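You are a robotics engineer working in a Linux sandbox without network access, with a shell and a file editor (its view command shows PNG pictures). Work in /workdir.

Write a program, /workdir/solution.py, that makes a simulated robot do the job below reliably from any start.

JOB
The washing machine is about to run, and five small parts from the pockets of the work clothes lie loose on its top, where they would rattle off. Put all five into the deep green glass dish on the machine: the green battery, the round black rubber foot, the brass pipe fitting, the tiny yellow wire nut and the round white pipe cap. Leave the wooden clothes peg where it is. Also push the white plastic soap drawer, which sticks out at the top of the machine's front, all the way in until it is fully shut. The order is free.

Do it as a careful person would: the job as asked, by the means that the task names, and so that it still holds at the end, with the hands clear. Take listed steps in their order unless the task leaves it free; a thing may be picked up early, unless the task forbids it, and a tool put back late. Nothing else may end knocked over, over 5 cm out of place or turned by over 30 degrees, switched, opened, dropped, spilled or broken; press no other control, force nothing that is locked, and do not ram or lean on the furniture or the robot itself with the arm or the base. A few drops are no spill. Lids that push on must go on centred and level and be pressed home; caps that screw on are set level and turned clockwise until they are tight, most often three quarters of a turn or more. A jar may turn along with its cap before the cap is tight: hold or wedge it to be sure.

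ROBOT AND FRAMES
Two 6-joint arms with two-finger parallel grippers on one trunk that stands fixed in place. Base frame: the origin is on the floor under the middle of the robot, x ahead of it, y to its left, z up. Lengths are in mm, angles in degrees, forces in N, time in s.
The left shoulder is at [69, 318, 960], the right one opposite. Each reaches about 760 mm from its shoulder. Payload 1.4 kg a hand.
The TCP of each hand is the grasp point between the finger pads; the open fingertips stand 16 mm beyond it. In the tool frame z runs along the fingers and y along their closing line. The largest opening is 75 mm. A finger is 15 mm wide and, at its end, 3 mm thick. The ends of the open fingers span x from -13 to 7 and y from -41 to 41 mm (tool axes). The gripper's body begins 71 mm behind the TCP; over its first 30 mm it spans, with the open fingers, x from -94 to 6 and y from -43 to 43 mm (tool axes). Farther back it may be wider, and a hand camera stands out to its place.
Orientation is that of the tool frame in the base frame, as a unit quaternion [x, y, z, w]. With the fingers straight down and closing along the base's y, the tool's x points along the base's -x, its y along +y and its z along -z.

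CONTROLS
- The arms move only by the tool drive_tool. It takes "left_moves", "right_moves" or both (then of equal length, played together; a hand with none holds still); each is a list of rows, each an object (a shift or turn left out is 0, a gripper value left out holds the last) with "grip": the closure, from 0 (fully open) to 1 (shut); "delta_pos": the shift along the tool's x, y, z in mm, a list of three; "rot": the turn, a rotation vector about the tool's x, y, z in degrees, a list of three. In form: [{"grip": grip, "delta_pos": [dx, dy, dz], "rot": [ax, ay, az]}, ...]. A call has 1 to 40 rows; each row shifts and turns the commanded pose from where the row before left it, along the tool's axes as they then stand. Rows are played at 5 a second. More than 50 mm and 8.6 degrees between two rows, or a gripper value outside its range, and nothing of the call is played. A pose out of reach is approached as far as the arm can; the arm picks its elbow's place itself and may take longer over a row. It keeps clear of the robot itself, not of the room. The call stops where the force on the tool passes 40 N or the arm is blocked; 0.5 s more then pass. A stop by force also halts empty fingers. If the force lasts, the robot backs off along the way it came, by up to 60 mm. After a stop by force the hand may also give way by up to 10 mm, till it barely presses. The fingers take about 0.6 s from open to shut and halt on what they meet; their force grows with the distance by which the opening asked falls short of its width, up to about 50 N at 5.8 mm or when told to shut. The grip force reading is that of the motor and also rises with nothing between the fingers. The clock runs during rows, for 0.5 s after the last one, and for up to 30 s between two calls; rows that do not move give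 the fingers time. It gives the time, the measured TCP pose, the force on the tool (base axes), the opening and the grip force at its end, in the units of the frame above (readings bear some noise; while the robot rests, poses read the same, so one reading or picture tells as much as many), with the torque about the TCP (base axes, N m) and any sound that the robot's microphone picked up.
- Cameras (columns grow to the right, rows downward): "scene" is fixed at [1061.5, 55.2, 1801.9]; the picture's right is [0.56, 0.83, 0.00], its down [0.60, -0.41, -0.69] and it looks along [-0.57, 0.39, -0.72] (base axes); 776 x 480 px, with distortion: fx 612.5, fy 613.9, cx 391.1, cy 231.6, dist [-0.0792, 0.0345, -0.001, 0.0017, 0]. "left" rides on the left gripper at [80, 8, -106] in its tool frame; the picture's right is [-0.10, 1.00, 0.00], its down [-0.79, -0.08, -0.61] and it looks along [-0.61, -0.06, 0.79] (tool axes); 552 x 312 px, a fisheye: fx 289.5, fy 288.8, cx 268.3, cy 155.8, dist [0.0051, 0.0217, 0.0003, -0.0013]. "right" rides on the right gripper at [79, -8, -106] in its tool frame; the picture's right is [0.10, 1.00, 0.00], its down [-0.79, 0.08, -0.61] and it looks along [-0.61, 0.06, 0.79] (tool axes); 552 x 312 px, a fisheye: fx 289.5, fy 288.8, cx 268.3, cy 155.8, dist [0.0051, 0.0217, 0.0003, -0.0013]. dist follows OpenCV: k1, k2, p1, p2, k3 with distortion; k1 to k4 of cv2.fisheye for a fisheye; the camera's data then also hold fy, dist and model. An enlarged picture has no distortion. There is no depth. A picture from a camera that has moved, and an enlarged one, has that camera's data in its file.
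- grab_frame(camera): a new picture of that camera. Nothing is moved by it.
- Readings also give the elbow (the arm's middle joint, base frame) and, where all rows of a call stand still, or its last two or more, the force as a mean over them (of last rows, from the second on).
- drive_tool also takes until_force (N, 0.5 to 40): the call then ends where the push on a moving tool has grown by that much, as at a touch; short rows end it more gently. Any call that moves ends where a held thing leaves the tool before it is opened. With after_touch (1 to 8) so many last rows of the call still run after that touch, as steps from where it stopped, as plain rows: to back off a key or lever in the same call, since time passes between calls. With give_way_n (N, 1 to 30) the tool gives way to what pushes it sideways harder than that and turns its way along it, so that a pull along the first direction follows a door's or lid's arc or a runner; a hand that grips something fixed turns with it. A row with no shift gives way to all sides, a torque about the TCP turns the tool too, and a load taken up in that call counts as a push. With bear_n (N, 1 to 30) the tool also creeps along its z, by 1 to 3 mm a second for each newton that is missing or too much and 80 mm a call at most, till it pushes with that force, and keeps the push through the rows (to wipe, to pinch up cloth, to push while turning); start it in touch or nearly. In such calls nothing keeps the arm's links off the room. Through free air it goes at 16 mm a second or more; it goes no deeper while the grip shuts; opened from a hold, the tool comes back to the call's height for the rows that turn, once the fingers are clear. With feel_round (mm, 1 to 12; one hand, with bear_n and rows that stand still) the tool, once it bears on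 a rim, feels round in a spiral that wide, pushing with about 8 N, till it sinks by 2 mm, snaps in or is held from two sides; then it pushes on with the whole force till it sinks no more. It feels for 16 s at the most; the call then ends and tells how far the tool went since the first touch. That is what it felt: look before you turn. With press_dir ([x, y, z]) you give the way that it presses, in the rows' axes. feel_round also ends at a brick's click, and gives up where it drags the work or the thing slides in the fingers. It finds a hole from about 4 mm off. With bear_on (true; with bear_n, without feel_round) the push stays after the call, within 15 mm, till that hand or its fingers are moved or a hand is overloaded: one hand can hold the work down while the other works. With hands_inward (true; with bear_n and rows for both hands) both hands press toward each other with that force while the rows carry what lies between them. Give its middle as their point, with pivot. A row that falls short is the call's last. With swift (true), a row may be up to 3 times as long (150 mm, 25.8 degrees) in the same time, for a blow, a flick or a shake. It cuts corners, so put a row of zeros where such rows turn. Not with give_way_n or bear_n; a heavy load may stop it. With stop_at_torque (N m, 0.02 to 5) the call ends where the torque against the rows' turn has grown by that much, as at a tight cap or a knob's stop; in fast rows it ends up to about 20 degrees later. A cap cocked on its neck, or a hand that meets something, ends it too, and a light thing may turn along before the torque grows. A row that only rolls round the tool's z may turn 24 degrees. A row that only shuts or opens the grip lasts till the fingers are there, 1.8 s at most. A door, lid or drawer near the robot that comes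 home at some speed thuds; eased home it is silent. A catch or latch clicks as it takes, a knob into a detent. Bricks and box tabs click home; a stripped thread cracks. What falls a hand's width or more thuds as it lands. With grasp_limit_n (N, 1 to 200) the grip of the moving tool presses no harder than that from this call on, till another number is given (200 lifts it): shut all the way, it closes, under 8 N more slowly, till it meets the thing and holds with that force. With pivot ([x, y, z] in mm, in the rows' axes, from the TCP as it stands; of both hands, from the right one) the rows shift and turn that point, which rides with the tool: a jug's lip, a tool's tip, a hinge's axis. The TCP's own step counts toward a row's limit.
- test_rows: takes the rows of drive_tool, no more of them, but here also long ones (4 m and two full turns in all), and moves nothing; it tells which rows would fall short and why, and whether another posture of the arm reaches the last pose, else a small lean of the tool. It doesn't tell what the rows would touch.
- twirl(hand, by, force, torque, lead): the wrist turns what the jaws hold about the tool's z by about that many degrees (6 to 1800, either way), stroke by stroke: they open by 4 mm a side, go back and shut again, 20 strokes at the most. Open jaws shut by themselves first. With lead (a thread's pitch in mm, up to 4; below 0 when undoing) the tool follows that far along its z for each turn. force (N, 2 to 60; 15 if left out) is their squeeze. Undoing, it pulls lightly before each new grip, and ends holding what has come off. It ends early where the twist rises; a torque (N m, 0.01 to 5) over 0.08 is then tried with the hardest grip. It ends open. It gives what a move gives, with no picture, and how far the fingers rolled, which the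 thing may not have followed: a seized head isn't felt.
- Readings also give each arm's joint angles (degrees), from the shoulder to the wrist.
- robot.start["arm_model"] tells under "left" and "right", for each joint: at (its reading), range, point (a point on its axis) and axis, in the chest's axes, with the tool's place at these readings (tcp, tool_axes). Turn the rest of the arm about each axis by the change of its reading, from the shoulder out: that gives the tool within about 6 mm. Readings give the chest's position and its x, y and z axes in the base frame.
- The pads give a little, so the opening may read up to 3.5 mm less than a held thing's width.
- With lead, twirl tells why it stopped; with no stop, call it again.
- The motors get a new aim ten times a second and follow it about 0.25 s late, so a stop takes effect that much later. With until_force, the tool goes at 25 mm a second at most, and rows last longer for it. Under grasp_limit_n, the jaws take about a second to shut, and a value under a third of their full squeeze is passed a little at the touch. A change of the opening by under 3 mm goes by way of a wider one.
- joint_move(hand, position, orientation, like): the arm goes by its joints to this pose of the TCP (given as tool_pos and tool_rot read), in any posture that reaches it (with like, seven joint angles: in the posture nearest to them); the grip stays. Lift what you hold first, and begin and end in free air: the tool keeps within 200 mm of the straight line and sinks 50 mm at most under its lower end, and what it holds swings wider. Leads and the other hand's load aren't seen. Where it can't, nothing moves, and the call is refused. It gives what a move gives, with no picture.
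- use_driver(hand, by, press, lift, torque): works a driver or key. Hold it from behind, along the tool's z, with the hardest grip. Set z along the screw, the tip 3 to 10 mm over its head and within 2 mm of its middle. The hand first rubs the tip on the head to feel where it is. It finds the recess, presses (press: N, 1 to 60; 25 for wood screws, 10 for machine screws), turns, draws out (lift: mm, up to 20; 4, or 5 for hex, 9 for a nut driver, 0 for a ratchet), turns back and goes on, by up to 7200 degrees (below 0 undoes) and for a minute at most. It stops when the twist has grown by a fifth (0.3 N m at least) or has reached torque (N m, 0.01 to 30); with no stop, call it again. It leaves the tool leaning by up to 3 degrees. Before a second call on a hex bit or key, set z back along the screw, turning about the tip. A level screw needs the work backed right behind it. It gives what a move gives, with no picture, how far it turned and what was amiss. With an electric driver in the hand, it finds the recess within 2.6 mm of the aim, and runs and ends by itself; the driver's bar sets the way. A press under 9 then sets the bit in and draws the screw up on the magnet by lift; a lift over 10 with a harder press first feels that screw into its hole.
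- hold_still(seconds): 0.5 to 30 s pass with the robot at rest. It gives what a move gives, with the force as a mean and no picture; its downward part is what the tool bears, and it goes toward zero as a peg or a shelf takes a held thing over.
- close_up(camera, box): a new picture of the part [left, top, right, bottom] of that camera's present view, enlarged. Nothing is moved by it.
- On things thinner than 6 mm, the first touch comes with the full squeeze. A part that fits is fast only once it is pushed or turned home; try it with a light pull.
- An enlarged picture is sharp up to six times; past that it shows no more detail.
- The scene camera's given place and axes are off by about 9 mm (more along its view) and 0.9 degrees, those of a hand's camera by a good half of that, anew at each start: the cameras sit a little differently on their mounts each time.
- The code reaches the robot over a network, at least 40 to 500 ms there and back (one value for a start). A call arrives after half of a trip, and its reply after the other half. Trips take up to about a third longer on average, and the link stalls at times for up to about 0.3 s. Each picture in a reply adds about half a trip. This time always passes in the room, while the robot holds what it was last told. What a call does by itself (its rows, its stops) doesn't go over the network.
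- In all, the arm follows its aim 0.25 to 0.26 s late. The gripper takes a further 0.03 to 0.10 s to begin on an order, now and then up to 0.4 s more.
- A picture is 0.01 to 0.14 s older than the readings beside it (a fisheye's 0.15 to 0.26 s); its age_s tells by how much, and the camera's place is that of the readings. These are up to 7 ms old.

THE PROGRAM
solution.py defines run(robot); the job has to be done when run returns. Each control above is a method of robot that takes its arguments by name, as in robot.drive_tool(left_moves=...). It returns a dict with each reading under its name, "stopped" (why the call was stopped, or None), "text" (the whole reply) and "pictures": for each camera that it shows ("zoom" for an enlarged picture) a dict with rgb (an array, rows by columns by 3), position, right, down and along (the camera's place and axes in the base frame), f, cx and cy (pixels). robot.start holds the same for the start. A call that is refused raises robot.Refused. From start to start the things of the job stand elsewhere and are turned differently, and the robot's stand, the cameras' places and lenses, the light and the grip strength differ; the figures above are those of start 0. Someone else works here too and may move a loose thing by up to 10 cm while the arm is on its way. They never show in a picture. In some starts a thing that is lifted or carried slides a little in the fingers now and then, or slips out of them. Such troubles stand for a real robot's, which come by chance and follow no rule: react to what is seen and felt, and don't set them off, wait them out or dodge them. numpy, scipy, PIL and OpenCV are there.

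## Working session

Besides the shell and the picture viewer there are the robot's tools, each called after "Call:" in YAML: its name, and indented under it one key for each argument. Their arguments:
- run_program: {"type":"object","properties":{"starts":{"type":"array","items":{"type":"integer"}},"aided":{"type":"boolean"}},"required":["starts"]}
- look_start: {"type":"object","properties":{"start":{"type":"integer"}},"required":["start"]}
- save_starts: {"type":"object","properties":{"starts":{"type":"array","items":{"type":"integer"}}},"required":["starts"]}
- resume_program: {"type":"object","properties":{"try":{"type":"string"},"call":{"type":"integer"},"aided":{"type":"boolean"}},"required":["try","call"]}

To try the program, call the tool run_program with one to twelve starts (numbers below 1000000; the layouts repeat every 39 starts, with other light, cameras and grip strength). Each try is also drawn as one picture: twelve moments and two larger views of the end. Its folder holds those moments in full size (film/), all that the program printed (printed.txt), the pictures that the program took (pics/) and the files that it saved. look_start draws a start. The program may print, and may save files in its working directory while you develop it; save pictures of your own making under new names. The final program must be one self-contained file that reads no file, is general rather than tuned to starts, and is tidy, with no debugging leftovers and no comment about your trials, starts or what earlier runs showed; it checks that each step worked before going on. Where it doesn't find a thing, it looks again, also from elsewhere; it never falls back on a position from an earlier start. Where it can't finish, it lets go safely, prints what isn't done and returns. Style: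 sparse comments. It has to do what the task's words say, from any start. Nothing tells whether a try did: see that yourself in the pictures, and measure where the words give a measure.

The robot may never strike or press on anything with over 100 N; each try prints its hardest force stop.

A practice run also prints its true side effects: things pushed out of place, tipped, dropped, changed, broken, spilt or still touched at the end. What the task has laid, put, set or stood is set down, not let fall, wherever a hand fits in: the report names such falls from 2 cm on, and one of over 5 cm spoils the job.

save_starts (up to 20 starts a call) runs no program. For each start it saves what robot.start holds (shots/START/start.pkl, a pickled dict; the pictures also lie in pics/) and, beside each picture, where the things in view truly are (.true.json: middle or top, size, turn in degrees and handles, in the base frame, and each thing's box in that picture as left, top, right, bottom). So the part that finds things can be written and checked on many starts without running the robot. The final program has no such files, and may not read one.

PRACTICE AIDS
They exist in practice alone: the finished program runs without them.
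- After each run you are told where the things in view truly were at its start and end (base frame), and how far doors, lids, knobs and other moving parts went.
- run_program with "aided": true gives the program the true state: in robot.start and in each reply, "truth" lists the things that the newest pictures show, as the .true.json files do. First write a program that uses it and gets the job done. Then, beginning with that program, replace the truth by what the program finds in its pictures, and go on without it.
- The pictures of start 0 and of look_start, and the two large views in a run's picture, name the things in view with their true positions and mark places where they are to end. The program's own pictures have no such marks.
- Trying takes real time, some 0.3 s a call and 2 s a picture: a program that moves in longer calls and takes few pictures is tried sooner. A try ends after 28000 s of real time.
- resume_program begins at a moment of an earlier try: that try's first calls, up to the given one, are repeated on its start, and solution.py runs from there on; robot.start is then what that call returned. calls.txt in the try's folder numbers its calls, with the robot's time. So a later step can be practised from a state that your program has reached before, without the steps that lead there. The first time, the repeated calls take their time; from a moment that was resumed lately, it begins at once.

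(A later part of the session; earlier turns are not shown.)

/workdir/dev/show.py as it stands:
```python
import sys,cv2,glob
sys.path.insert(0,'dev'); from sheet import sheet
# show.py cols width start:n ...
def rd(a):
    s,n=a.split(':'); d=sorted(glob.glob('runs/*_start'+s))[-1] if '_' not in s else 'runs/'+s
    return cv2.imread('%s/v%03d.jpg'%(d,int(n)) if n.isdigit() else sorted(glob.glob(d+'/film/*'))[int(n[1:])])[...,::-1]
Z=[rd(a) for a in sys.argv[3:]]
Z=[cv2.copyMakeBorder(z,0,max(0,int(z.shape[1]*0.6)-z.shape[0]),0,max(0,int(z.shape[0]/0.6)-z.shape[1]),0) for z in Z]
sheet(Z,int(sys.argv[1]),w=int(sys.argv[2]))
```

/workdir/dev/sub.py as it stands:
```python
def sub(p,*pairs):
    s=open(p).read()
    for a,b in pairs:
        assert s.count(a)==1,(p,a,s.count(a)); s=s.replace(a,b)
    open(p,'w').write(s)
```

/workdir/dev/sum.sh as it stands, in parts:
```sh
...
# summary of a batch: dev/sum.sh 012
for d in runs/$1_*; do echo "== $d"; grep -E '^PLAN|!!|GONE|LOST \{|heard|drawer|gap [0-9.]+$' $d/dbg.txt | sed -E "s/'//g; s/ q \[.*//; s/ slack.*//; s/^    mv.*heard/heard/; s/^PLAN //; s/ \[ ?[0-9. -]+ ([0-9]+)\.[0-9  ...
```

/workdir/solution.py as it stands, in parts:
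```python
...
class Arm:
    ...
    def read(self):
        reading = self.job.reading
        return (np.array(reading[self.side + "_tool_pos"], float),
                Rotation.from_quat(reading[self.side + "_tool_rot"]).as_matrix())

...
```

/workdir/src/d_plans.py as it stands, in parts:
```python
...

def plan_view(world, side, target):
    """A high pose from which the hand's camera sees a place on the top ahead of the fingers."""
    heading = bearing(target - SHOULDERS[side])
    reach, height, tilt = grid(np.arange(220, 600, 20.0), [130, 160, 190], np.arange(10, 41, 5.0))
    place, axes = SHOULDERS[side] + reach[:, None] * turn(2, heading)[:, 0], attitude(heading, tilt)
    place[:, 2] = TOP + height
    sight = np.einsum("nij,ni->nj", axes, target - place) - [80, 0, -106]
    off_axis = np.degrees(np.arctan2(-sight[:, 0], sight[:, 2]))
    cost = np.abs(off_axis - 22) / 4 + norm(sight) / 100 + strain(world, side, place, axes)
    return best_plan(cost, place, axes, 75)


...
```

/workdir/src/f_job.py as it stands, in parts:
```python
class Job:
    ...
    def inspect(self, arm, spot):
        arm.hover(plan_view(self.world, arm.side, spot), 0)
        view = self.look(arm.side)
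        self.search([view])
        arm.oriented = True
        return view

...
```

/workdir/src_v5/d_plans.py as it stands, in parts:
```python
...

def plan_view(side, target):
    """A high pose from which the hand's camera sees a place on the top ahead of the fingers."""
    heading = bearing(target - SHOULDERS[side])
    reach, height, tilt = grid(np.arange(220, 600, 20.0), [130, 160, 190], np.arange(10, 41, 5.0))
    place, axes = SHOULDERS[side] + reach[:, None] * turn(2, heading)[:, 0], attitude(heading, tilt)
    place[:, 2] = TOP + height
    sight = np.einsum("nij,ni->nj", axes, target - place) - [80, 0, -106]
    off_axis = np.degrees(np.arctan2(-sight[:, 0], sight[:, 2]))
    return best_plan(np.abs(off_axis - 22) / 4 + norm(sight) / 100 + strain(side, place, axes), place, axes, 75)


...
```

Call:
run_program:
  starts: [109,110,112,74,76,104,111,64,58,59,114,55]

```text
start 109: the program crashed; ended at 25 s after 10 calls; force stops 0; side effects: none; picture: runs/024_start109/film.png
truly, at the start (base frame, mm): small battery middle [634.0, -226.0, 857.0], turned 15.0 degrees; glass dish middle [750.0, -40.0, 893.0], turned -13.0 degrees; chair foot middle [627.0, -158.0, 863.0], turned -167.0 degrees; brass nipple middle [586.0, -96.0, 868.0], turned -164.0 degrees; wire nut middle [575.0, 134.0, 861.0], turned 175.0 degrees; pipe cap middle [643.0, 76.0, 861.0], turned 104.0 degrees; washing machine soap drawer middle [547.0, 36.0, 770.0], slid to 100.0 (shut 0.0, open 200.0); washing machine power button middle [564.0, -300.0, 760.0], slid to -0.0 (shut 0.0, open 2.0); washing machine start button middle [564.0, -405.0, 760.0], slid to -0.0 (shut 0.0, open 2.0); washing machine program dial middle [556.0, -145.0, 776.0], turned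 to -0.0 degrees (shut 0.0, open 315.0); clothes peg middle [825.0, -250.0, 855.0], turned 0.0 degrees
truly, at the end (base frame, mm): small battery middle [634.0, -226.0, 857.0], turned 15.0 degrees; glass dish middle [750.0, -40.0, 893.0], turned -13.0 degrees; chair foot middle [627.0, -158.0, 863.0], turned -167.0 degrees; brass nipple middle [586.0, -96.0, 868.0], turned -164.0 degrees; wire nut middle [575.0, 134.0, 861.0], turned 175.0 degrees; pipe cap middle [643.0, 76.0, 861.0], turned 104.0 degrees; washing machine soap drawer middle [547.0, 36.0, 770.0], slid to 100.0 (shut 0.0, open 200.0)
truly, parts that move: washing machine soap drawer slides from 0 (shut) to 200 (open) mm: 100 at the start, 100 to 100 on the way, 100 at the end; washing machine power button slides from 0 (shut) to 2 (open) mm: -0 at the start, -0 to -0 on the way, -0 at the end; washing machine start button slides from 0 (shut) to 2 (open) mm: -0 at the start, -0 to -0 on the way, -0 at the end; washing machine program dial turns from 0 (shut) to 315 (open) degrees: -0 at the start, -0 to -0 on the way, -0 at the end
Traceback (most recent call last):
  File "solution.py", line 1334, in run
    stage()
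    ~~~~~^^
  File "solution.py", line 1322, in run
    if not self.step():
           ~~~~~~~~~^^
  File "solution.py", line 1285, in step
    self.shut_drawer()
    ~~~~~~~~~~~~~~~~^^
  File "solution.py", line 1167, in shut_drawer
    self.orient(self.nearest(world.place("dish")))
    ~~~~~~~~~~~^^^^^^^^^^^^^^^^^^^^^^^^^^^^^^^^^^^
  File "solution.py", line 1134, in orient
    self.inspect(arm, np.mean([self.world.place("dish")] * 3 + places, 0))
    ~~~~~~~~~~~~^^^^^^^^^^^^^^^^^^^^^^^^^^^^^^^^^^^^^^^^^^^^^^^^^^^^^^^^^^
  File "solution.py", line 1124, in inspect
    arm.hover(plan_view(arm.side, spot), 0)
              ~~~~~~~~~^^^^^^^^^^^^^^^^
  File "solution.py", line 901, in plan_view
    cost = np.abs(off_axis - 22) / 4 + norm(sight) / 100 + strain(world, side, place, axes)
                                                                  ^^^^^
NameError: name 'world' is not defined. Did you mean: 'World'?

start 110: the program crashed; ended at 34 s after 16 calls; force stops 0; side effects: none; picture: runs/024_start110/film.png
truly, at the start (base frame, mm): small battery middle [620.0, -289.0, 857.0], turned 165.0 degrees; glass dish middle [720.0, -28.0, 893.0], turned 86.0 degrees; chair foot middle [708.0, -276.0, 863.0], turned -132.0 degrees; brass nipple middle [657.0, -234.0, 868.0], turned -62.0 degrees; wire nut middle [635.0, 33.0, 861.0], turned -152.0 degrees; pipe cap middle [680.0, -124.0, 861.0], turned 113.0 degrees; washing machine soap drawer middle [547.0, 136.0, 770.0], slid to 100.0 (shut 0.0, open 200.0); washing machine start button middle [564.0, -305.0, 760.0], slid to -0.0 (shut 0.0, open 2.0); washing machine power button middle [564.0, -200.0, 760.0], slid to -0.0 (shut 0.0, open 2.0); washing machine program dial middle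 [556.0, -45.0, 776.0], turned to -0.0 degrees (shut 0.0, open 315.0); clothes peg middle [800.0, -314.0, 855.0], turned 0.0 degrees
truly, at the end (base frame, mm): small battery middle [620.0, -289.0, 857.0], turned 165.0 degrees; glass dish middle [720.0, -28.0, 893.0], turned 86.0 degrees; chair foot middle [708.0, -276.0, 863.0], turned -132.0 degrees; brass nipple middle [657.0, -234.0, 868.0], turned -62.0 degrees; wire nut middle [635.0, 33.0, 861.0], turned -152.0 degrees; pipe cap middle [680.0, -124.0, 861.0], turned 113.0 degrees; washing machine soap drawer middle [547.0, 136.0, 770.0], slid to 100.0 (shut 0.0, open 200.0)
truly, parts that move: washing machine soap drawer slides from 0 (shut) to 200 (open) mm: 100 at the start, 100 to 100 on the way, 100 at the end; washing machine start button slides from 0 (shut) to 2 (open) mm: -0 at the start, -0 to -0 on the way, -0 at the end; washing machine power button slides from 0 (shut) to 2 (open) mm: -0 at the start, -0 to -0 on the way, -0 at the end; washing machine program dial turns from 0 (shut) to 315 (open) degrees: -0 at the start, -0 to -0 on the way, -0 at the end
Traceback (most recent call last):
  File "solution.py", line 1334, in run
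    stage()
    ~~~~~^^
  File "solution.py", line 1322, in run
    if not self.step():
           ~~~~~~~~~^^
  File "solution.py", line 1275, in step
    self.survey()
    ~~~~~~~~~~~^^
  File "solution.py", line 1117, in survey
    self.inspect(self.nearest(spot), spot)
    ~~~~~~~~~~~~^^^^^^^^^^^^^^^^^^^^^^^^^^
  File "solution.py", line 1124, in inspect
    arm.hover(plan_view(arm.side, spot), 0)
              ~~~~~~~~~^^^^^^^^^^^^^^^^
  File "solution.py", line 901, in plan_view
    cost = np.abs(off_axis - 22) / 4 + norm(sight) / 100 + strain(world, side, place, axes)
                                                                  ^^^^^
NameError: name 'world' is not defined. Did you mean: 'World'?

start 112: the program crashed; ended at 25 s after 10 calls; force stops 0; side effects: none; picture: runs/024_start112/film.png
truly, at the start (base frame, mm): small battery middle [409.0, -705.0, 857.0], turned 17.0 degrees; glass dish middle [614.0, -643.0, 893.0], turned 8.0 degrees; chair foot middle [368.0, -590.0, 863.0], turned -128.0 degrees; brass nipple middle [647.0, -504.0, 868.0], turned -160.0 degrees; wire nut middle [671.0, -537.0, 861.0], turned -26.0 degrees; pipe cap middle [569.0, -431.0, 861.0], turned 45.0 degrees; washing machine soap drawer middle [447.0, -326.0, 770.0], slid to 100.0 (shut 0.0, open 200.0); washing machine power button middle [222.0, -575.0, 760.0], slid to -0.0 (shut 0.0, open 2.0); washing machine start button middle [148.0, -650.0, 760.0], slid to -0.0 (shut 0.0, open 2.0); washing machine program dial middle [326.0, -460.0, 776.0], turned to -0.0 degrees (shut 0.0, open 315.0); clothes peg middle [548.0, -831.0, 855.0], turned -45.0 degrees
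truly, at the end (base frame, mm): small battery middle [409.0, -705.0, 857.0], turned 17.0 degrees; glass dish middle [614.0, -643.0, 893.0], turned 8.0 degrees; chair foot middle [368.0, -590.0, 863.0], turned -128.0 degrees; brass nipple middle [647.0, -504.0, 868.0], turned -160.0 degrees; wire nut middle [671.0, -537.0, 861.0], turned -26.0 degrees; pipe cap middle [569.0, -431.0, 861.0], turned 45.0 degrees; washing machine soap drawer middle [447.0, -326.0, 770.0], slid to 100.0 (shut 0.0, open 200.0); washing machine power button middle [222.0, -575.0, 760.0], slid to -0.0 (shut 0.0, open 2.0); washing machine start button middle [148.0, -650.0, 760.0], slid to -0.0 (shut 0.0, open 2.0); washing machine program dial middle [326.0, -460.0, 776.0], turned to -0.0 degrees (shut 0.0, open 315.0)
truly, parts that move: washing machine soap drawer slides from 0 (shut) to 200 (open) mm: 100 at the start, 100 to 100 on the way, 100 at the end; washing machine power button slides from 0 (shut) to 2 (open) mm: -0 at the start, -0 to -0 on the way, -0 at the end; washing machine start button slides from 0 (shut) to 2 (open) mm: -0 at the start, -0 to -0 on the way, -0 at the end; washing machine program dial turns from 0 (shut) to 315 (open) degrees: -0 at the start, -0 to -0 on the way, -0 at the end
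Traceback (most recent call last):
  File "solution.py", line 1334, in run
    stage()
    ~~~~~^^
  File "solution.py", line 1322, in run
    if not self.step():
           ~~~~~~~~~^^
  File "solution.py", line 1285, in step
    self.shut_drawer()
    ~~~~~~~~~~~~~~~~^^
  File "solution.py", line 1167, in shut_drawer
    self.orient(self.nearest(world.place("dish")))
    ~~~~~~~~~~~^^^^^^^^^^^^^^^^^^^^^^^^^^^^^^^^^^^
  File "solution.py", line 1134, in orient
    self.inspect(arm, np.mean([self.world.place("dish")] * 3 + places, 0))
    ~~~~~~~~~~~~^^^^^^^^^^^^^^^^^^^^^^^^^^^^^^^^^^^^^^^^^^^^^^^^^^^^^^^^^^
  File "solution.py", line 1124, in inspect
    arm.hover(plan_view(arm.side, spot), 0)
              ~~~~~~~~~^^^^^^^^^^^^^^^^
  File "solution.py", line 901, in plan_view
    cost = np.abs(off_axis - 22) / 4 + norm(sight) / 100 + strain(world, side, place, axes)
                                                                  ^^^^^
NameError: name 'world' is not defined. Did you mean: 'World'?

start 74: the program crashed; ended at 25 s after 10 calls; force stops 0; side effects: none; picture: runs/024_start74/film.png
truly, at the start (base frame, mm): small battery middle [706.0, -343.0, 857.0], turned -120.0 degrees; glass dish middle [758.0, -223.0, 893.0], turned 66.0 degrees; chair foot middle [616.0, -267.0, 863.0], turned 45.0 degrees; brass nipple middle [580.0, -118.0, 868.0], turned 25.0 degrees; wire nut middle [578.0, -40.0, 861.0], turned 63.0 degrees; pipe cap middle [695.0, -101.0, 861.0], turned -22.0 degrees; washing machine soap drawer middle [547.0, 36.0, 770.0], slid to 100.0 (shut 0.0, open 200.0); washing machine power button middle [564.0, -300.0, 760.0], slid to -0.0 (shut 0.0, open 2.0); washing machine start button middle [564.0,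 -405.0, 760.0], slid to -0.0 (shut 0.0, open 2.0); washing machine program dial middle [556.0, -145.0, 776.0], turned to -0.0 degrees (shut 0.0, open 315.0); clothes peg middle [800.0, -404.0, 855.0], turned 0.0 degrees
truly, at the end (base frame, mm): small battery middle [706.0, -343.0, 857.0], turned -120.0 degrees; glass dish middle [758.0, -223.0, 893.0], turned 66.0 degrees; chair foot middle [616.0, -267.0, 863.0], turned 45.0 degrees; brass nipple middle [580.0, -118.0, 868.0], turned 25.0 degrees; wire nut middle [578.0, -40.0, 861.0], turned 63.0 degrees; pipe cap middle [695.0, -101.0, 861.0], turned -22.0 degrees; washing machine soap drawer middle [547.0, 36.0, 770.0], slid to 100.0 (shut 0.0, open 200.0)
truly, parts that move: washing machine soap drawer slides from 0 (shut) to 200 (open) mm: 100 at the start, 100 to 100 on the way, 100 at the end; washing machine power button slides from 0 (shut) to 2 (open) mm: -0 at the start, -0 to -0 on the way, -0 at the end; washing machine start button slides from 0 (shut) to 2 (open) mm: -0 at the start, -0 to -0 on the way, -0 at the end; washing machine program dial turns from 0 (shut) to 315 (open) degrees: -0 at the start, -0 to -0 on the way, -0 at the end
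Traceback (most recent call last):
  File "solution.py", line 1334, in run
    stage()
    ~~~~~^^
  File "solution.py", line 1322, in run
    if not self.step():
           ~~~~~~~~~^^
  File "solution.py", line 1285, in step
    self.shut_drawer()
    ~~~~~~~~~~~~~~~~^^
  File "solution.py", line 1167, in shut_drawer
    self.orient(self.nearest(world.place("dish")))
    ~~~~~~~~~~~^^^^^^^^^^^^^^^^^^^^^^^^^^^^^^^^^^^
  File "solution.py", line 1134, in orient
    self.inspect(arm, np.mean([self.world.place("dish")] * 3 + places, 0))
    ~~~~~~~~~~~~^^^^^^^^^^^^^^^^^^^^^^^^^^^^^^^^^^^^^^^^^^^^^^^^^^^^^^^^^^
  File "solution.py", line 1124, in inspect
    arm.hover(plan_view(arm.side, spot), 0)
              ~~~~~~~~~^^^^^^^^^^^^^^^^
  File "solution.py", line 901, in plan_view
    cost = np.abs(off_axis - 22) / 4 + norm(sight) / 100 + strain(world, side, place, axes)
                                                                  ^^^^^
NameError: name 'world' is not defined. Did you mean: 'World'?

start 76: the program crashed; ended at 22 s after 10 calls; force stops 0; side effects: none; picture: runs/024_start76/film.png
truly, at the start (base frame, mm): small battery middle [668.0, -369.0, 857.0], turned -53.0 degrees; glass dish middle [810.0, -252.0, 893.0], turned 67.0 degrees; chair foot middle [658.0, -246.0, 863.0], turned -159.0 degrees; brass nipple middle [637.0, -319.0, 868.0], turned -151.0 degrees; wire nut middle [700.0, -134.0, 861.0], turned -41.0 degrees; pipe cap middle [674.0, -34.0, 861.0], turned -76.0 degrees; washing machine soap drawer middle [547.0, 36.0, 770.0], slid to 100.0 (shut 0.0, open 200.0); washing machine power button middle [564.0, -300.0, 760.0], slid to -0.0 (shut 0.0, open 2.0); washing machine start button middle [564.0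, -405.0, 760.0], slid to -0.0 (shut 0.0, open 2.0); washing machine program dial middle [556.0, -145.0, 776.0], turned to -0.0 degrees (shut 0.0, open 315.0); clothes peg middle [800.0, -355.0, 855.0], turned 0.0 degrees
truly, at the end (base frame, mm): small battery middle [668.0, -369.0, 857.0], turned -53.0 degrees; glass dish middle [810.0, -252.0, 893.0], turned 67.0 degrees; chair foot middle [658.0, -246.0, 863.0], turned -159.0 degrees; brass nipple middle [637.0, -319.0, 868.0], turned -151.0 degrees; wire nut middle [700.0, -134.0, 861.0], turned -41.0 degrees; pipe cap middle [674.0, -34.0, 861.0], turned -76.0 degrees; washing machine soap drawer middle [547.0, 36.0, 770.0], slid to 100.0 (shut 0.0, open 200.0)
truly, parts that move: washing machine soap drawer slides from 0 (shut) to 200 (open) mm: 100 at the start, 100 to 100 on the way, 100 at the end; washing machine power button slides from 0 (shut) to 2 (open) mm: -0 at the start, -0 to -0 on the way, -0 at the end; washing machine start button slides from 0 (shut) to 2 (open) mm: -0 at the start, -0 to -0 on the way, -0 at the end; washing machine program dial turns from 0 (shut) to 315 (open) degrees: -0 at the start, -0 to -0 on the way, -0 at the end
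Traceback (most recent call last):
  File "solution.py", line 1334, in run
    stage()
    ~~~~~^^
  File "solution.py", line 1322, in run
    if not self.step():
           ~~~~~~~~~^^
  File "solution.py", line 1285, in step
    self.shut_drawer()
    ~~~~~~~~~~~~~~~~^^
  File "solution.py", line 1167, in shut_drawer
    self.orient(self.nearest(world.place("dish")))
    ~~~~~~~~~~~^^^^^^^^^^^^^^^^^^^^^^^^^^^^^^^^^^^
  File "solution.py", line 1134, in orient
    self.inspect(arm, np.mean([self.world.place("dish")] * 3 + places, 0))
    ~~~~~~~~~~~~^^^^^^^^^^^^^^^^^^^^^^^^^^^^^^^^^^^^^^^^^^^^^^^^^^^^^^^^^^
  File "solution.py", line 1124, in inspect
    arm.hover(plan_view(arm.side, spot), 0)
              ~~~~~~~~~^^^^^^^^^^^^^^^^
  File "solution.py", line 901, in plan_view
    cost = np.abs(off_axis - 22) / 4 + norm(sight) / 100 + strain(world, side, place, axes)
                                                                  ^^^^^
NameError: name 'world' is not defined. Did you mean: 'World'?

start 104: the program crashed; ended at 27 s after 10 calls; force stops 0; side effects: none; picture: runs/024_start104/film.png
truly, at the start (base frame, mm): small battery middle [588.0, -319.0, 857.0], turned 157.0 degrees; glass dish middle [772.0, -96.0, 893.0], turned 169.0 degrees; chair foot middle [612.0, -55.0, 863.0], turned -134.0 degrees; brass nipple middle [616.0, 21.0, 868.0], turned 170.0 degrees; wire nut middle [721.0, 0.0, 861.0], turned 39.0 degrees; pipe cap middle [654.0, 77.0, 861.0], turned -22.0 degrees; washing machine soap drawer middle [547.0, 86.0, 770.0], slid to 100.0 (shut 0.0, open 200.0); washing machine power button middle [564.0, -250.0, 760.0], slid to -0.0 (shut 0.0, open 2.0); washing machine start button middle [564.0, -355.0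, 760.0], slid to -0.0 (shut 0.0, open 2.0); washing machine program dial middle [556.0, -95.0, 776.0], turned to -0.0 degrees (shut 0.0, open 315.0); clothes peg middle [800.0, -247.0, 855.0], turned 0.0 degrees
truly, at the end (base frame, mm): small battery middle [588.0, -319.0, 857.0], turned 157.0 degrees; glass dish middle [772.0, -96.0, 893.0], turned 169.0 degrees; chair foot middle [612.0, -55.0, 863.0], turned -134.0 degrees; brass nipple middle [616.0, 21.0, 868.0], turned 170.0 degrees; wire nut middle [721.0, 0.0, 861.0], turned 39.0 degrees; pipe cap middle [654.0, 77.0, 861.0], turned -22.0 degrees; washing machine soap drawer middle [547.0, 86.0, 770.0], slid to 100.0 (shut 0.0, open 200.0)
truly, parts that move: washing machine soap drawer slides from 0 (shut) to 200 (open) mm: 100 at the start, 100 to 100 on the way, 100 at the end; washing machine power button slides from 0 (shut) to 2 (open) mm: -0 at the start, -0 to -0 on the way, -0 at the end; washing machine start button slides from 0 (shut) to 2 (open) mm: -0 at the start, -0 to -0 on the way, -0 at the end; washing machine program dial turns from 0 (shut) to 315 (open) degrees: -0 at the start, -0 to -0 on the way, -0 at the end
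Traceback (most recent call last):
  File "solution.py", line 1334, in run
    stage()
    ~~~~~^^
  File "solution.py", line 1322, in run
    if not self.step():
           ~~~~~~~~~^^
  File "solution.py", line 1285, in step
    self.shut_drawer()
    ~~~~~~~~~~~~~~~~^^
  File "solution.py", line 1167, in shut_drawer
    self.orient(self.nearest(world.place("dish")))
    ~~~~~~~~~~~^^^^^^^^^^^^^^^^^^^^^^^^^^^^^^^^^^^
  File "solution.py", line 1134, in orient
    self.inspect(arm, np.mean([self.world.place("dish")] * 3 + places, 0))
    ~~~~~~~~~~~~^^^^^^^^^^^^^^^^^^^^^^^^^^^^^^^^^^^^^^^^^^^^^^^^^^^^^^^^^^
  File "solution.py", line 1124, in inspect
    arm.hover(plan_view(arm.side, spot), 0)
              ~~~~~~~~~^^^^^^^^^^^^^^^^
  File "solution.py", line 901, in plan_view
    cost = np.abs(off_axis - 22) / 4 + norm(sight) / 100 + strain(world, side, place, axes)
                                                                  ^^^^^
NameError: name 'world' is not defined. Did you mean: 'World'?

start 111: the program crashed; ended at 25 s after 10 calls; force stops 0; side effects: none; picture: runs/024_start111/film.png
truly, at the start (base frame, mm): small battery middle [377.0, -315.0, 857.0], turned -22.0 degrees; glass dish middle [810.0, -334.0, 893.0], turned -135.0 degrees; chair foot middle [679.0, -335.0, 863.0], turned -22.0 degrees; brass nipple middle [712.0, -153.0, 868.0], turned 179.0 degrees; wire nut middle [624.0, -77.0, 861.0], turned 132.0 degrees; pipe cap middle [742.0, -70.0, 861.0], turned 48.0 degrees; washing machine soap drawer middle [589.0, -44.0, 770.0], slid to 100.0 (shut 0.0, open 200.0); washing machine power button middle [363.0, -293.0, 760.0], slid to -0.0 (shut 0.0, open 2.0); washing machine start button middle [289.0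, -367.0, 760.0], slid to -0.0 (shut 0.0, open 2.0); washing machine program dial middle [467.0, -177.0, 776.0], turned to -0.0 degrees (shut 0.0, open 315.0); clothes peg middle [626.0, -484.0, 855.0], turned -45.0 degrees
truly, at the end (base frame, mm): small battery middle [377.0, -315.0, 857.0], turned -22.0 degrees; glass dish middle [810.0, -334.0, 893.0], turned -135.0 degrees; chair foot middle [679.0, -335.0, 863.0], turned -22.0 degrees; brass nipple middle [712.0, -153.0, 868.0], turned 179.0 degrees; wire nut middle [624.0, -77.0, 861.0], turned 132.0 degrees; pipe cap middle [742.0, -70.0, 861.0], turned 48.0 degrees; washing machine soap drawer middle [589.0, -44.0, 770.0], slid to 100.0 (shut 0.0, open 200.0); washing machine start button middle [289.0, -367.0, 760.0], slid to -0.0 (shut 0.0, open 2.0)
truly, parts that move: washing machine soap drawer slides from 0 (shut) to 200 (open) mm: 100 at the start, 100 to 100 on the way, 100 at the end; washing machine power button slides from 0 (shut) to 2 (open) mm: -0 at the start, -0 to -0 on the way, -0 at the end; washing machine start button slides from 0 (shut) to 2 (open) mm: -0 at the start, -0 to -0 on the way, -0 at the end; washing machine program dial turns from 0 (shut) to 315 (open) degrees: -0 at the start, -0 to -0 on the way, -0 at the end
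Traceback (most recent call last):
  File "solution.py", line 1334, in run
    stage()
    ~~~~~^^
  File "solution.py", line 1322, in run
    if not self.step():
           ~~~~~~~~~^^
  File "solution.py", line 1285, in step
    self.shut_drawer()
    ~~~~~~~~~~~~~~~~^^
  File "solution.py", line 1167, in shut_drawer
    self.orient(self.nearest(world.place("dish")))
    ~~~~~~~~~~~^^^^^^^^^^^^^^^^^^^^^^^^^^^^^^^^^^^
  File "solution.py", line 1134, in orient
    self.inspect(arm, np.mean([self.world.place("dish")] * 3 + places, 0))
    ~~~~~~~~~~~~^^^^^^^^^^^^^^^^^^^^^^^^^^^^^^^^^^^^^^^^^^^^^^^^^^^^^^^^^^
  File "solution.py", line 1124, in inspect
    arm.hover(plan_view(arm.side, spot), 0)
              ~~~~~~~~~^^^^^^^^^^^^^^^^
  File "solution.py", line 901, in plan_view
    cost = np.abs(off_axis - 22) / 4 + norm(sight) / 100 + strain(world, side, place, axes)
                                                                  ^^^^^
NameError: name 'world' is not defined. Did you mean: 'World'?

start 64: the program crashed; ended at 44 s after 17 calls; force stops 0; side effects: none; picture: runs/024_start64/film.png
truly, at the start (base frame, mm): small battery middle [532.0, 455.0, 857.0], turned -82.0 degrees; glass dish middle [636.0, 551.0, 893.0], turned -57.0 degrees; chair foot middle [421.0, 481.0, 863.0], turned 31.0 degrees; brass nipple middle [453.0, 427.0, 868.0], turned -101.0 degrees; wire nut middle [422.0, 405.0, 861.0], turned 109.0 degrees; pipe cap middle [469.0, 658.0, 861.0], turned -131.0 degrees; washing machine soap drawer middle [326.0, 447.0, 770.0], slid to 100.0 (shut 0.0, open 200.0); washing machine program dial middle [460.0, 326.0, 776.0], turned to -0.0 degrees (shut 0.0, open 315.0); washing machine power button middle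 [575.0, 222.0, 760.0], slid to -0.0 (shut 0.0, open 2.0); washing machine start button middle [650.0, 148.0, 760.0], slid to -0.0 (shut 0.0, open 2.0); clothes peg middle [746.0, 463.0, 855.0], turned 45.0 degrees
truly, at the end (base frame, mm): small battery middle [532.0, 455.0, 857.0], turned -82.0 degrees; glass dish middle [636.0, 551.0, 893.0], turned -57.0 degrees; chair foot middle [421.0, 481.0, 863.0], turned 31.0 degrees; brass nipple middle [453.0, 427.0, 868.0], turned -101.0 degrees; wire nut middle [422.0, 405.0, 861.0], turned 109.0 degrees; pipe cap middle [469.0, 658.0, 861.0], turned -131.0 degrees; washing machine soap drawer middle [326.0, 447.0, 770.0], slid to 100.0 (shut 0.0, open 200.0)
truly, parts that move: washing machine soap drawer slides from 0 (shut) to 200 (open) mm: 100 at the start, 100 to 100 on the way, 100 at the end; washing machine program dial turns from 0 (shut) to 315 (open) degrees: -0 at the start, -0 to -0 on the way, -0 at the end; washing machine power button slides from 0 (shut) to 2 (open) mm: -0 at the start, -0 to -0 on the way, -0 at the end; washing machine start button slides from 0 (shut) to 2 (open) mm: -0 at the start, -0 to -0 on the way, -0 at the end
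Traceback (most recent call last):
  File "solution.py", line 1334, in run
    stage()
    ~~~~~^^
  File "solution.py", line 1322, in run
    if not self.step():
           ~~~~~~~~~^^
  File "solution.py", line 1275, in step
    self.survey()
    ~~~~~~~~~~~^^
  File "solution.py", line 1117, in survey
    self.inspect(self.nearest(spot), spot)
    ~~~~~~~~~~~~^^^^^^^^^^^^^^^^^^^^^^^^^^
  File "solution.py", line 1124, in inspect
    arm.hover(plan_view(arm.side, spot), 0)
              ~~~~~~~~~^^^^^^^^^^^^^^^^
  File "solution.py", line 901, in plan_view
    cost = np.abs(off_axis - 22) / 4 + norm(sight) / 100 + strain(world, side, place, axes)
                                                                  ^^^^^
NameError: name 'world' is not defined. Did you mean: 'World'?

start 58: the program crashed; ended at 26 s after 10 calls; force stops 0; side effects: none; picture: runs/024_start58/film.png
truly, at the start (base frame, mm): small battery middle [646.0, 364.0, 857.0], turned -115.0 degrees; glass dish middle [622.0, 518.0, 893.0], turned 106.0 degrees; chair foot middle [558.0, 344.0, 863.0], turned -129.0 degrees; brass nipple middle [484.0, 449.0, 868.0], turned 20.0 degrees; wire nut middle [470.0, 361.0, 861.0], turned 141.0 degrees; pipe cap middle [371.0, 489.0, 861.0], turned 10.0 degrees; washing machine soap drawer middle [362.0, 412.0, 770.0], slid to 100.0 (shut 0.0, open 200.0)
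truly, at the end (base frame, mm): small battery middle [646.0, 364.0, 857.0], turned -115.0 degrees; glass dish middle [622.0, 518.0, 893.0], turned 106.0 degrees; chair foot middle [558.0, 344.0, 863.0], turned -129.0 degrees; brass nipple middle [484.0, 449.0, 868.0], turned 20.0 degrees; wire nut middle [470.0, 361.0, 861.0], turned 141.0 degrees; pipe cap middle [371.0, 489.0, 861.0], turned 10.0 degrees; washing machine soap drawer middle [362.0, 412.0, 770.0], slid to 100.0 (shut 0.0, open 200.0); washing machine program dial middle [495.0, 290.0, 776.0], turned to -0.0 degrees (shut 0.0, open 315.0)
truly, parts that move: washing machine soap drawer slides from 0 (shut) to 200 (open) mm: 100 at the start, 100 to 100 on the way, 100 at the end; washing machine program dial turns from 0 (shut) to 315 (open) degrees: -0 at the start, -0 to -0 on the way, -0 at the end
Traceback (most recent call last):
  File "solution.py", line 1334, in run
    stage()
    ~~~~~^^
  File "solution.py", line 1322, in run
    if not self.step():
           ~~~~~~~~~^^
  File "solution.py", line 1285, in step
    self.shut_drawer()
    ~~~~~~~~~~~~~~~~^^
  File "solution.py", line 1167, in shut_drawer
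    self.orient(self.nearest(world.place("dish")))
    ~~~~~~~~~~~^^^^^^^^^^^^^^^^^^^^^^^^^^^^^^^^^^^
  File "solution.py", line 1134, in orient
    self.inspect(arm, np.mean([self.world.place("dish")] * 3 + places, 0))
    ~~~~~~~~~~~~^^^^^^^^^^^^^^^^^^^^^^^^^^^^^^^^^^^^^^^^^^^^^^^^^^^^^^^^^^
  File "solution.py", line 1124, in inspect
    arm.hover(plan_view(arm.side, spot), 0)
              ~~~~~~~~~^^^^^^^^^^^^^^^^
  File "solution.py", line 901, in plan_view
    cost = np.abs(off_axis - 22) / 4 + norm(sight) / 100 + strain(world, side, place, axes)
                                                                  ^^^^^
NameError: name 'world' is not defined. Did you mean: 'World'?

start 59: the program crashed; ended at 33 s after 16 calls; force stops 0; side effects: none; picture: runs/024_start59/film.png
truly, at the start (base frame, mm): small battery middle [356.0, -583.0, 857.0], turned -81.0 degrees; glass dish middle [544.0, -587.0, 893.0], turned -15.0 degrees; chair foot middle [435.0, -540.0, 863.0], turned 131.0 degrees; brass nipple middle [501.0, -473.0, 868.0], turned -45.0 degrees; wire nut middle [593.0, -436.0, 861.0], turned -14.0 degrees; pipe cap middle [665.0, -438.0, 861.0], turned 12.0 degrees; washing machine soap drawer middle [483.0, -362.0, 770.0], slid to 100.0 (shut 0.0, open 200.0); washing machine start button middle [183.0, -685.0, 760.0], slid to -0.0 (shut 0.0, open 2.0); washing machine power button middle [257.0, -611.0, 760.0], slid to -0.0 (shut 0.0, open 2.0); washing machine program dial middle [361.0, -495.0, 776.0], turned to -0.0 degrees (shut 0.0, open 315.0)
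truly, at the end (base frame, mm): small battery middle [356.0, -583.0, 857.0], turned -81.0 degrees; glass dish middle [544.0, -587.0, 893.0], turned -15.0 degrees; chair foot middle [435.0, -540.0, 863.0], turned 131.0 degrees; brass nipple middle [501.0, -473.0, 868.0], turned -45.0 degrees; wire nut middle [593.0, -436.0, 861.0], turned -14.0 degrees; pipe cap middle [665.0, -438.0, 861.0], turned 12.0 degrees; washing machine soap drawer middle [483.0, -362.0, 770.0], slid to 100.0 (shut 0.0, open 200.0); washing machine program dial middle [361.0, -495.0, 776.0], turned to -0.0 degrees (shut 0.0, open 315.0)
truly, parts that move: washing machine soap drawer slides from 0 (shut) to 200 (open) mm: 100 at the start, 100 to 100 on the way, 100 at the end; washing machine start button slides from 0 (shut) to 2 (open) mm: -0 at the start, -0 to -0 on the way, -0 at the end; washing machine power button slides from 0 (shut) to 2 (open) mm: -0 at the start, -0 to -0 on the way, -0 at the end; washing machine program dial turns from 0 (shut) to 315 (open) degrees: -0 at the start, -0 to -0 on the way, -0 at the end
Traceback (most recent call last):
  File "solution.py", line 1334, in run
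    stage()
    ~~~~~^^
  File "solution.py", line 1322, in run
    if not self.step():
           ~~~~~~~~~^^
  File "solution.py", line 1275, in step
    self.survey()
    ~~~~~~~~~~~^^
  File "solution.py", line 1117, in survey
    self.inspect(self.nearest(spot), spot)
    ~~~~~~~~~~~~^^^^^^^^^^^^^^^^^^^^^^^^^^
  File "solution.py", line 1124, in inspect
    arm.hover(plan_view(arm.side, spot), 0)
              ~~~~~~~~~^^^^^^^^^^^^^^^^
  File "solution.py", line 901, in plan_view
    cost = np.abs(off_axis - 22) / 4 + norm(sight) / 100 + strain(world, side, place, axes)
                                                                  ^^^^^
NameError: name 'world' is not defined. Did you mean: 'World'?

start 114: the program crashed; ended at 25 s after 10 calls; force stops 0; side effects: none; picture: runs/024_start114/film.png
truly, at the start (base frame, mm): small battery middle [731.0, -280.0, 857.0], turned -55.0 degrees; glass dish middle [817.0, -144.0, 893.0], turned -111.0 degrees; chair foot middle [653.0, -330.0, 863.0], turned 108.0 degrees; brass nipple middle [697.0, -199.0, 868.0], turned 170.0 degrees; wire nut middle [683.0, -37.0, 861.0], turned -65.0 degrees; pipe cap middle [641.0, 109.0, 861.0], turned 100.0 degrees; washing machine soap drawer middle [547.0, 86.0, 770.0], slid to 100.0 (shut 0.0, open 200.0); washing machine start button middle [564.0, -355.0, 760.0], slid to -0.0 (shut 0.0, open 2.0); washing machine power button middle [564.0, -250.0, 760.0], slid to -0.0 (shut 0.0, open 2.0); washing machine program dial middle [556.0, -95.0, 776.0], turned to -0.0 degrees (shut 0.0, open 315.0); clothes peg middle [800.0, -329.0, 855.0], turned 0.0 degrees
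truly, at the end (base frame, mm): small battery middle [731.0, -280.0, 857.0], turned -55.0 degrees; glass dish middle [817.0, -144.0, 893.0], turned -111.0 degrees; chair foot middle [653.0, -330.0, 863.0], turned 108.0 degrees; brass nipple middle [697.0, -199.0, 868.0], turned 170.0 degrees; wire nut middle [683.0, -37.0, 861.0], turned -65.0 degrees; pipe cap middle [641.0, 109.0, 861.0], turned 100.0 degrees; washing machine soap drawer middle [547.0, 86.0, 770.0], slid to 100.0 (shut 0.0, open 200.0)
truly, parts that move: washing machine soap drawer slides from 0 (shut) to 200 (open) mm: 100 at the start, 100 to 100 on the way, 100 at the end; washing machine start button slides from 0 (shut) to 2 (open) mm: -0 at the start, -0 to -0 on the way, -0 at the end; washing machine power button slides from 0 (shut) to 2 (open) mm: -0 at the start, -0 to -0 on the way, -0 at the end; washing machine program dial turns from 0 (shut) to 315 (open) degrees: -0 at the start, -0 to -0 on the way, -0 at the end
Traceback (most recent call last):
  File "solution.py", line 1334, in run
    stage()
    ~~~~~^^
  File "solution.py", line 1322, in run
    if not self.step():
           ~~~~~~~~~^^
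  File "solution.py", line 1285, in step
    self.shut_drawer()
    ~~~~~~~~~~~~~~~~^^
  File "solution.py", line 1166, in shut_drawer
    self.find_drawer()
    ~~~~~~~~~~~~~~~~^^
  File "solution.py", line 1158, in find_drawer
    out = self.world.measure_drawer(self.inspect(self.nearest(front.mean(0)), front.mean(0)))
                                    ~~~~~~~~~~~~^^^^^^^^^^^^^^^^^^^^^^^^^^^^^^^^^^^^^^^^^^^^
  File "solution.py", line 1124, in inspect
    arm.hover(plan_view(arm.side, spot), 0)
              ~~~~~~~~~^^^^^^^^^^^^^^^^
  File "solution.py", line 901, in plan_view
    cost = np.abs(off_axis - 22) / 4 + norm(sight) / 100 + strain(world, side, place, axes)
                                                                  ^^^^^
NameError: name 'world' is not defined. Did you mean: 'World'?

start 55: the program crashed; ended at 23 s after 10 calls; force stops 0; side effects: none; picture: runs/024_start55/film.png
truly, at the start (base frame, mm): small battery middle [714.0, -239.0, 857.0], turned -65.0 degrees; glass dish middle [763.0, -92.0, 893.0], turned 65.0 degrees; chair foot middle [624.0, -243.0, 863.0], turned -27.0 degrees; brass nipple middle [584.0, -113.0, 868.0], turned -155.0 degrees; wire nut middle [622.0, -64.0, 861.0], turned 64.0 degrees; pipe cap middle [718.0, 81.0, 861.0], turned -155.0 degrees; washing machine soap drawer middle [547.0, 186.0, 770.0], slid to 100.0 (shut 0.0, open 200.0); washing machine start button middle [564.0, -255.0, 760.0], slid to -0.0 (shut 0.0, open 2.0); washing machine power button middle [564.0, -150.0, 760.0], slid to -0.0 (shut 0.0, open 2.0); washing machine program dial middle [556.0, 5.0, 776.0], turned to -0.0 degrees (shut 0.0, open 315.0); clothes peg middle [800.0, -281.0, 855.0], turned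 0.0 degrees
truly, at the end (base frame, mm): small battery middle [714.0, -239.0, 857.0], turned -65.0 degrees; glass dish middle [763.0, -92.0, 893.0], turned 65.0 degrees; chair foot middle [624.0, -243.0, 863.0], turned -27.0 degrees; brass nipple middle [584.0, -113.0, 868.0], turned -155.0 degrees; wire nut middle [622.0, -64.0, 861.0], turned 64.0 degrees; pipe cap middle [718.0, 81.0, 861.0], turned -155.0 degrees; washing machine soap drawer middle [547.0, 186.0, 770.0], slid to 100.0 (shut 0.0, open 200.0)
truly, parts that move: washing machine soap drawer slides from 0 (shut) to 200 (open) mm: 100 at the start, 100 to 100 on the way, 100 at the end; washing machine start button slides from 0 (shut) to 2 (open) mm: -0 at the start, -0 to -0 on the way, -0 at the end; washing machine power button slides from 0 (shut) to 2 (open) mm: -0 at the start, -0 to -0 on the way, -0 at the end; washing machine program dial turns from 0 (shut) to 315 (open) degrees: -0 at the start, -0 to -0 on the way, -0 at the end
Traceback (most recent call last):
  File "solution.py", line 1334, in run
    stage()
    ~~~~~^^
  File "solution.py", line 1322, in run
    if not self.step():
           ~~~~~~~~~^^
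  File "solution.py", line 1285, in step
    self.shut_drawer()
    ~~~~~~~~~~~~~~~~^^
  File "solution.py", line 1167, in shut_drawer
    self.orient(self.nearest(world.place("dish")))
    ~~~~~~~~~~~^^^^^^^^^^^^^^^^^^^^^^^^^^^^^^^^^^^
  File "solution.py", line 1134, in orient
    self.inspect(arm, np.mean([self.world.place("dish")] * 3 + places, 0))
    ~~~~~~~~~~~~^^^^^^^^^^^^^^^^^^^^^^^^^^^^^^^^^^^^^^^^^^^^^^^^^^^^^^^^^^
  File "solution.py", line 1124, in inspect
    arm.hover(plan_view(arm.side, spot), 0)
              ~~~~~~~~~^^^^^^^^^^^^^^^^
  File "solution.py", line 901, in plan_view
    cost = np.abs(off_axis - 22) / 4 + norm(sight) / 100 + strain(world, side, place, axes)
                                                                  ^^^^^
NameError: name 'world' is not defined. Did you mean: 'World'?
```

```bash
cd /workdir && python - <<'E'
exec(open('dev/sub.py').read())
sub('src/d_plans.py',('def plan_view(side, target):','def plan_view(world, side, target):'))
sub('src/f_job.py',('plan_view(arm.side, spot)','plan_view(self.world, arm.side, spot)'))
E
cat >> dev/build.py <<'E'
import symtable,builtins,ast
top=symtable.symtable(src,'solution.py','exec'); known={s.get_name() for s in top.get_symbols() if s.is_assigned() or s.is_imported() or s.is_namespace()}|set(dir(builtins)); used=set()
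def walk(t):
    for s in t.get_symbols():
        if s.is_global() and s.is_referenced():
            used.add(s.get_name())
            if s.get_name() not in known: print('UNDEFINED',s.get_name(),'in',t.get_name())
    for c in t.get_children(): walk(c)
walk(top); tree=ast.parse(src); sig={}
for n in ast.walk(tree):
    if isinstance(n,(ast.Module,ast.ClassDef)) and getattr(n,'name','')!='Debug':
        for f in n.body:
            if isinstance(f,ast.FunctionDef):
                m=isinstance(n,ast.ClassDef); a=len(f.args.args)-m; sig.setdefault((m,f.name),[]).append((a-len(f.args.defaults),99 if f.args.vararg else a))
for n in ast.walk(tree):
    if isinstance(n,ast.Call) and not any(isinstance(a,ast.Starred) for a in n.args):
        k=(True,n.func.attr) if isinstance(n.func,ast.Attribute) else (False,getattr(n.func,'id',''))
        if k[0] and getattr(n.func.value,'id','') in ('DBG','np','cv2'): continue
        if k in sig and not any(a<=len(n.args)+len(n.keywords)<=b for a,b in sig[k]): print('ARGS',k,n.lineno)
attrs={n.attr for n in ast.walk(tree) if isinstance(n,ast.Attribute)}
print('unused',sorted(known-used-set(dir(builtins))-{'run'}),[k[1] for k in sig if k[0] and k[1] not in attrs and k[1]!='__init__'])
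E
python dev/build.py; for s in 110 64 59 58; do echo == $s; grep -E "FOUND|drawer" runs/024_start$s/dbg.txt | sed -E "s/, \[[-0-9., ]+\]//g"; done
```

```text
1371 lines
unused [] []
== 110
  FOUND [('foot', ''), ('fitting', ''), ('peg', ''), ('nut', ''), ('battery', 'L')] LOST set()
== 64
  FOUND [('cap', ''), ('foot', ''), ('battery', 'L'), ('fitting', ''), ('nut', '')] LOST set()
== 59
  FOUND [('fitting', ''), ('battery', 'L'), ('foot', ''), ('cap', ''), ('nut', '')] LOST set()
== 58
  FOUND [('peg', ''), ('foot', ''), ('cap', ''), ('nut', ''), ('fitting', ''), ('battery', 'L')] LOST set()
  drawer view 102.0 0.24
```

```bash
cd /workdir && for s in 110 64 59; do ls runs/024_start$s/*.jpg | wc -l; done; python dev/show.py 4 480 110:1 110:2 110:3 110:4 64:1 64:2 64:3 64:4 59:1 59:2 59:3 59:4
```

```text
8
8
8
```

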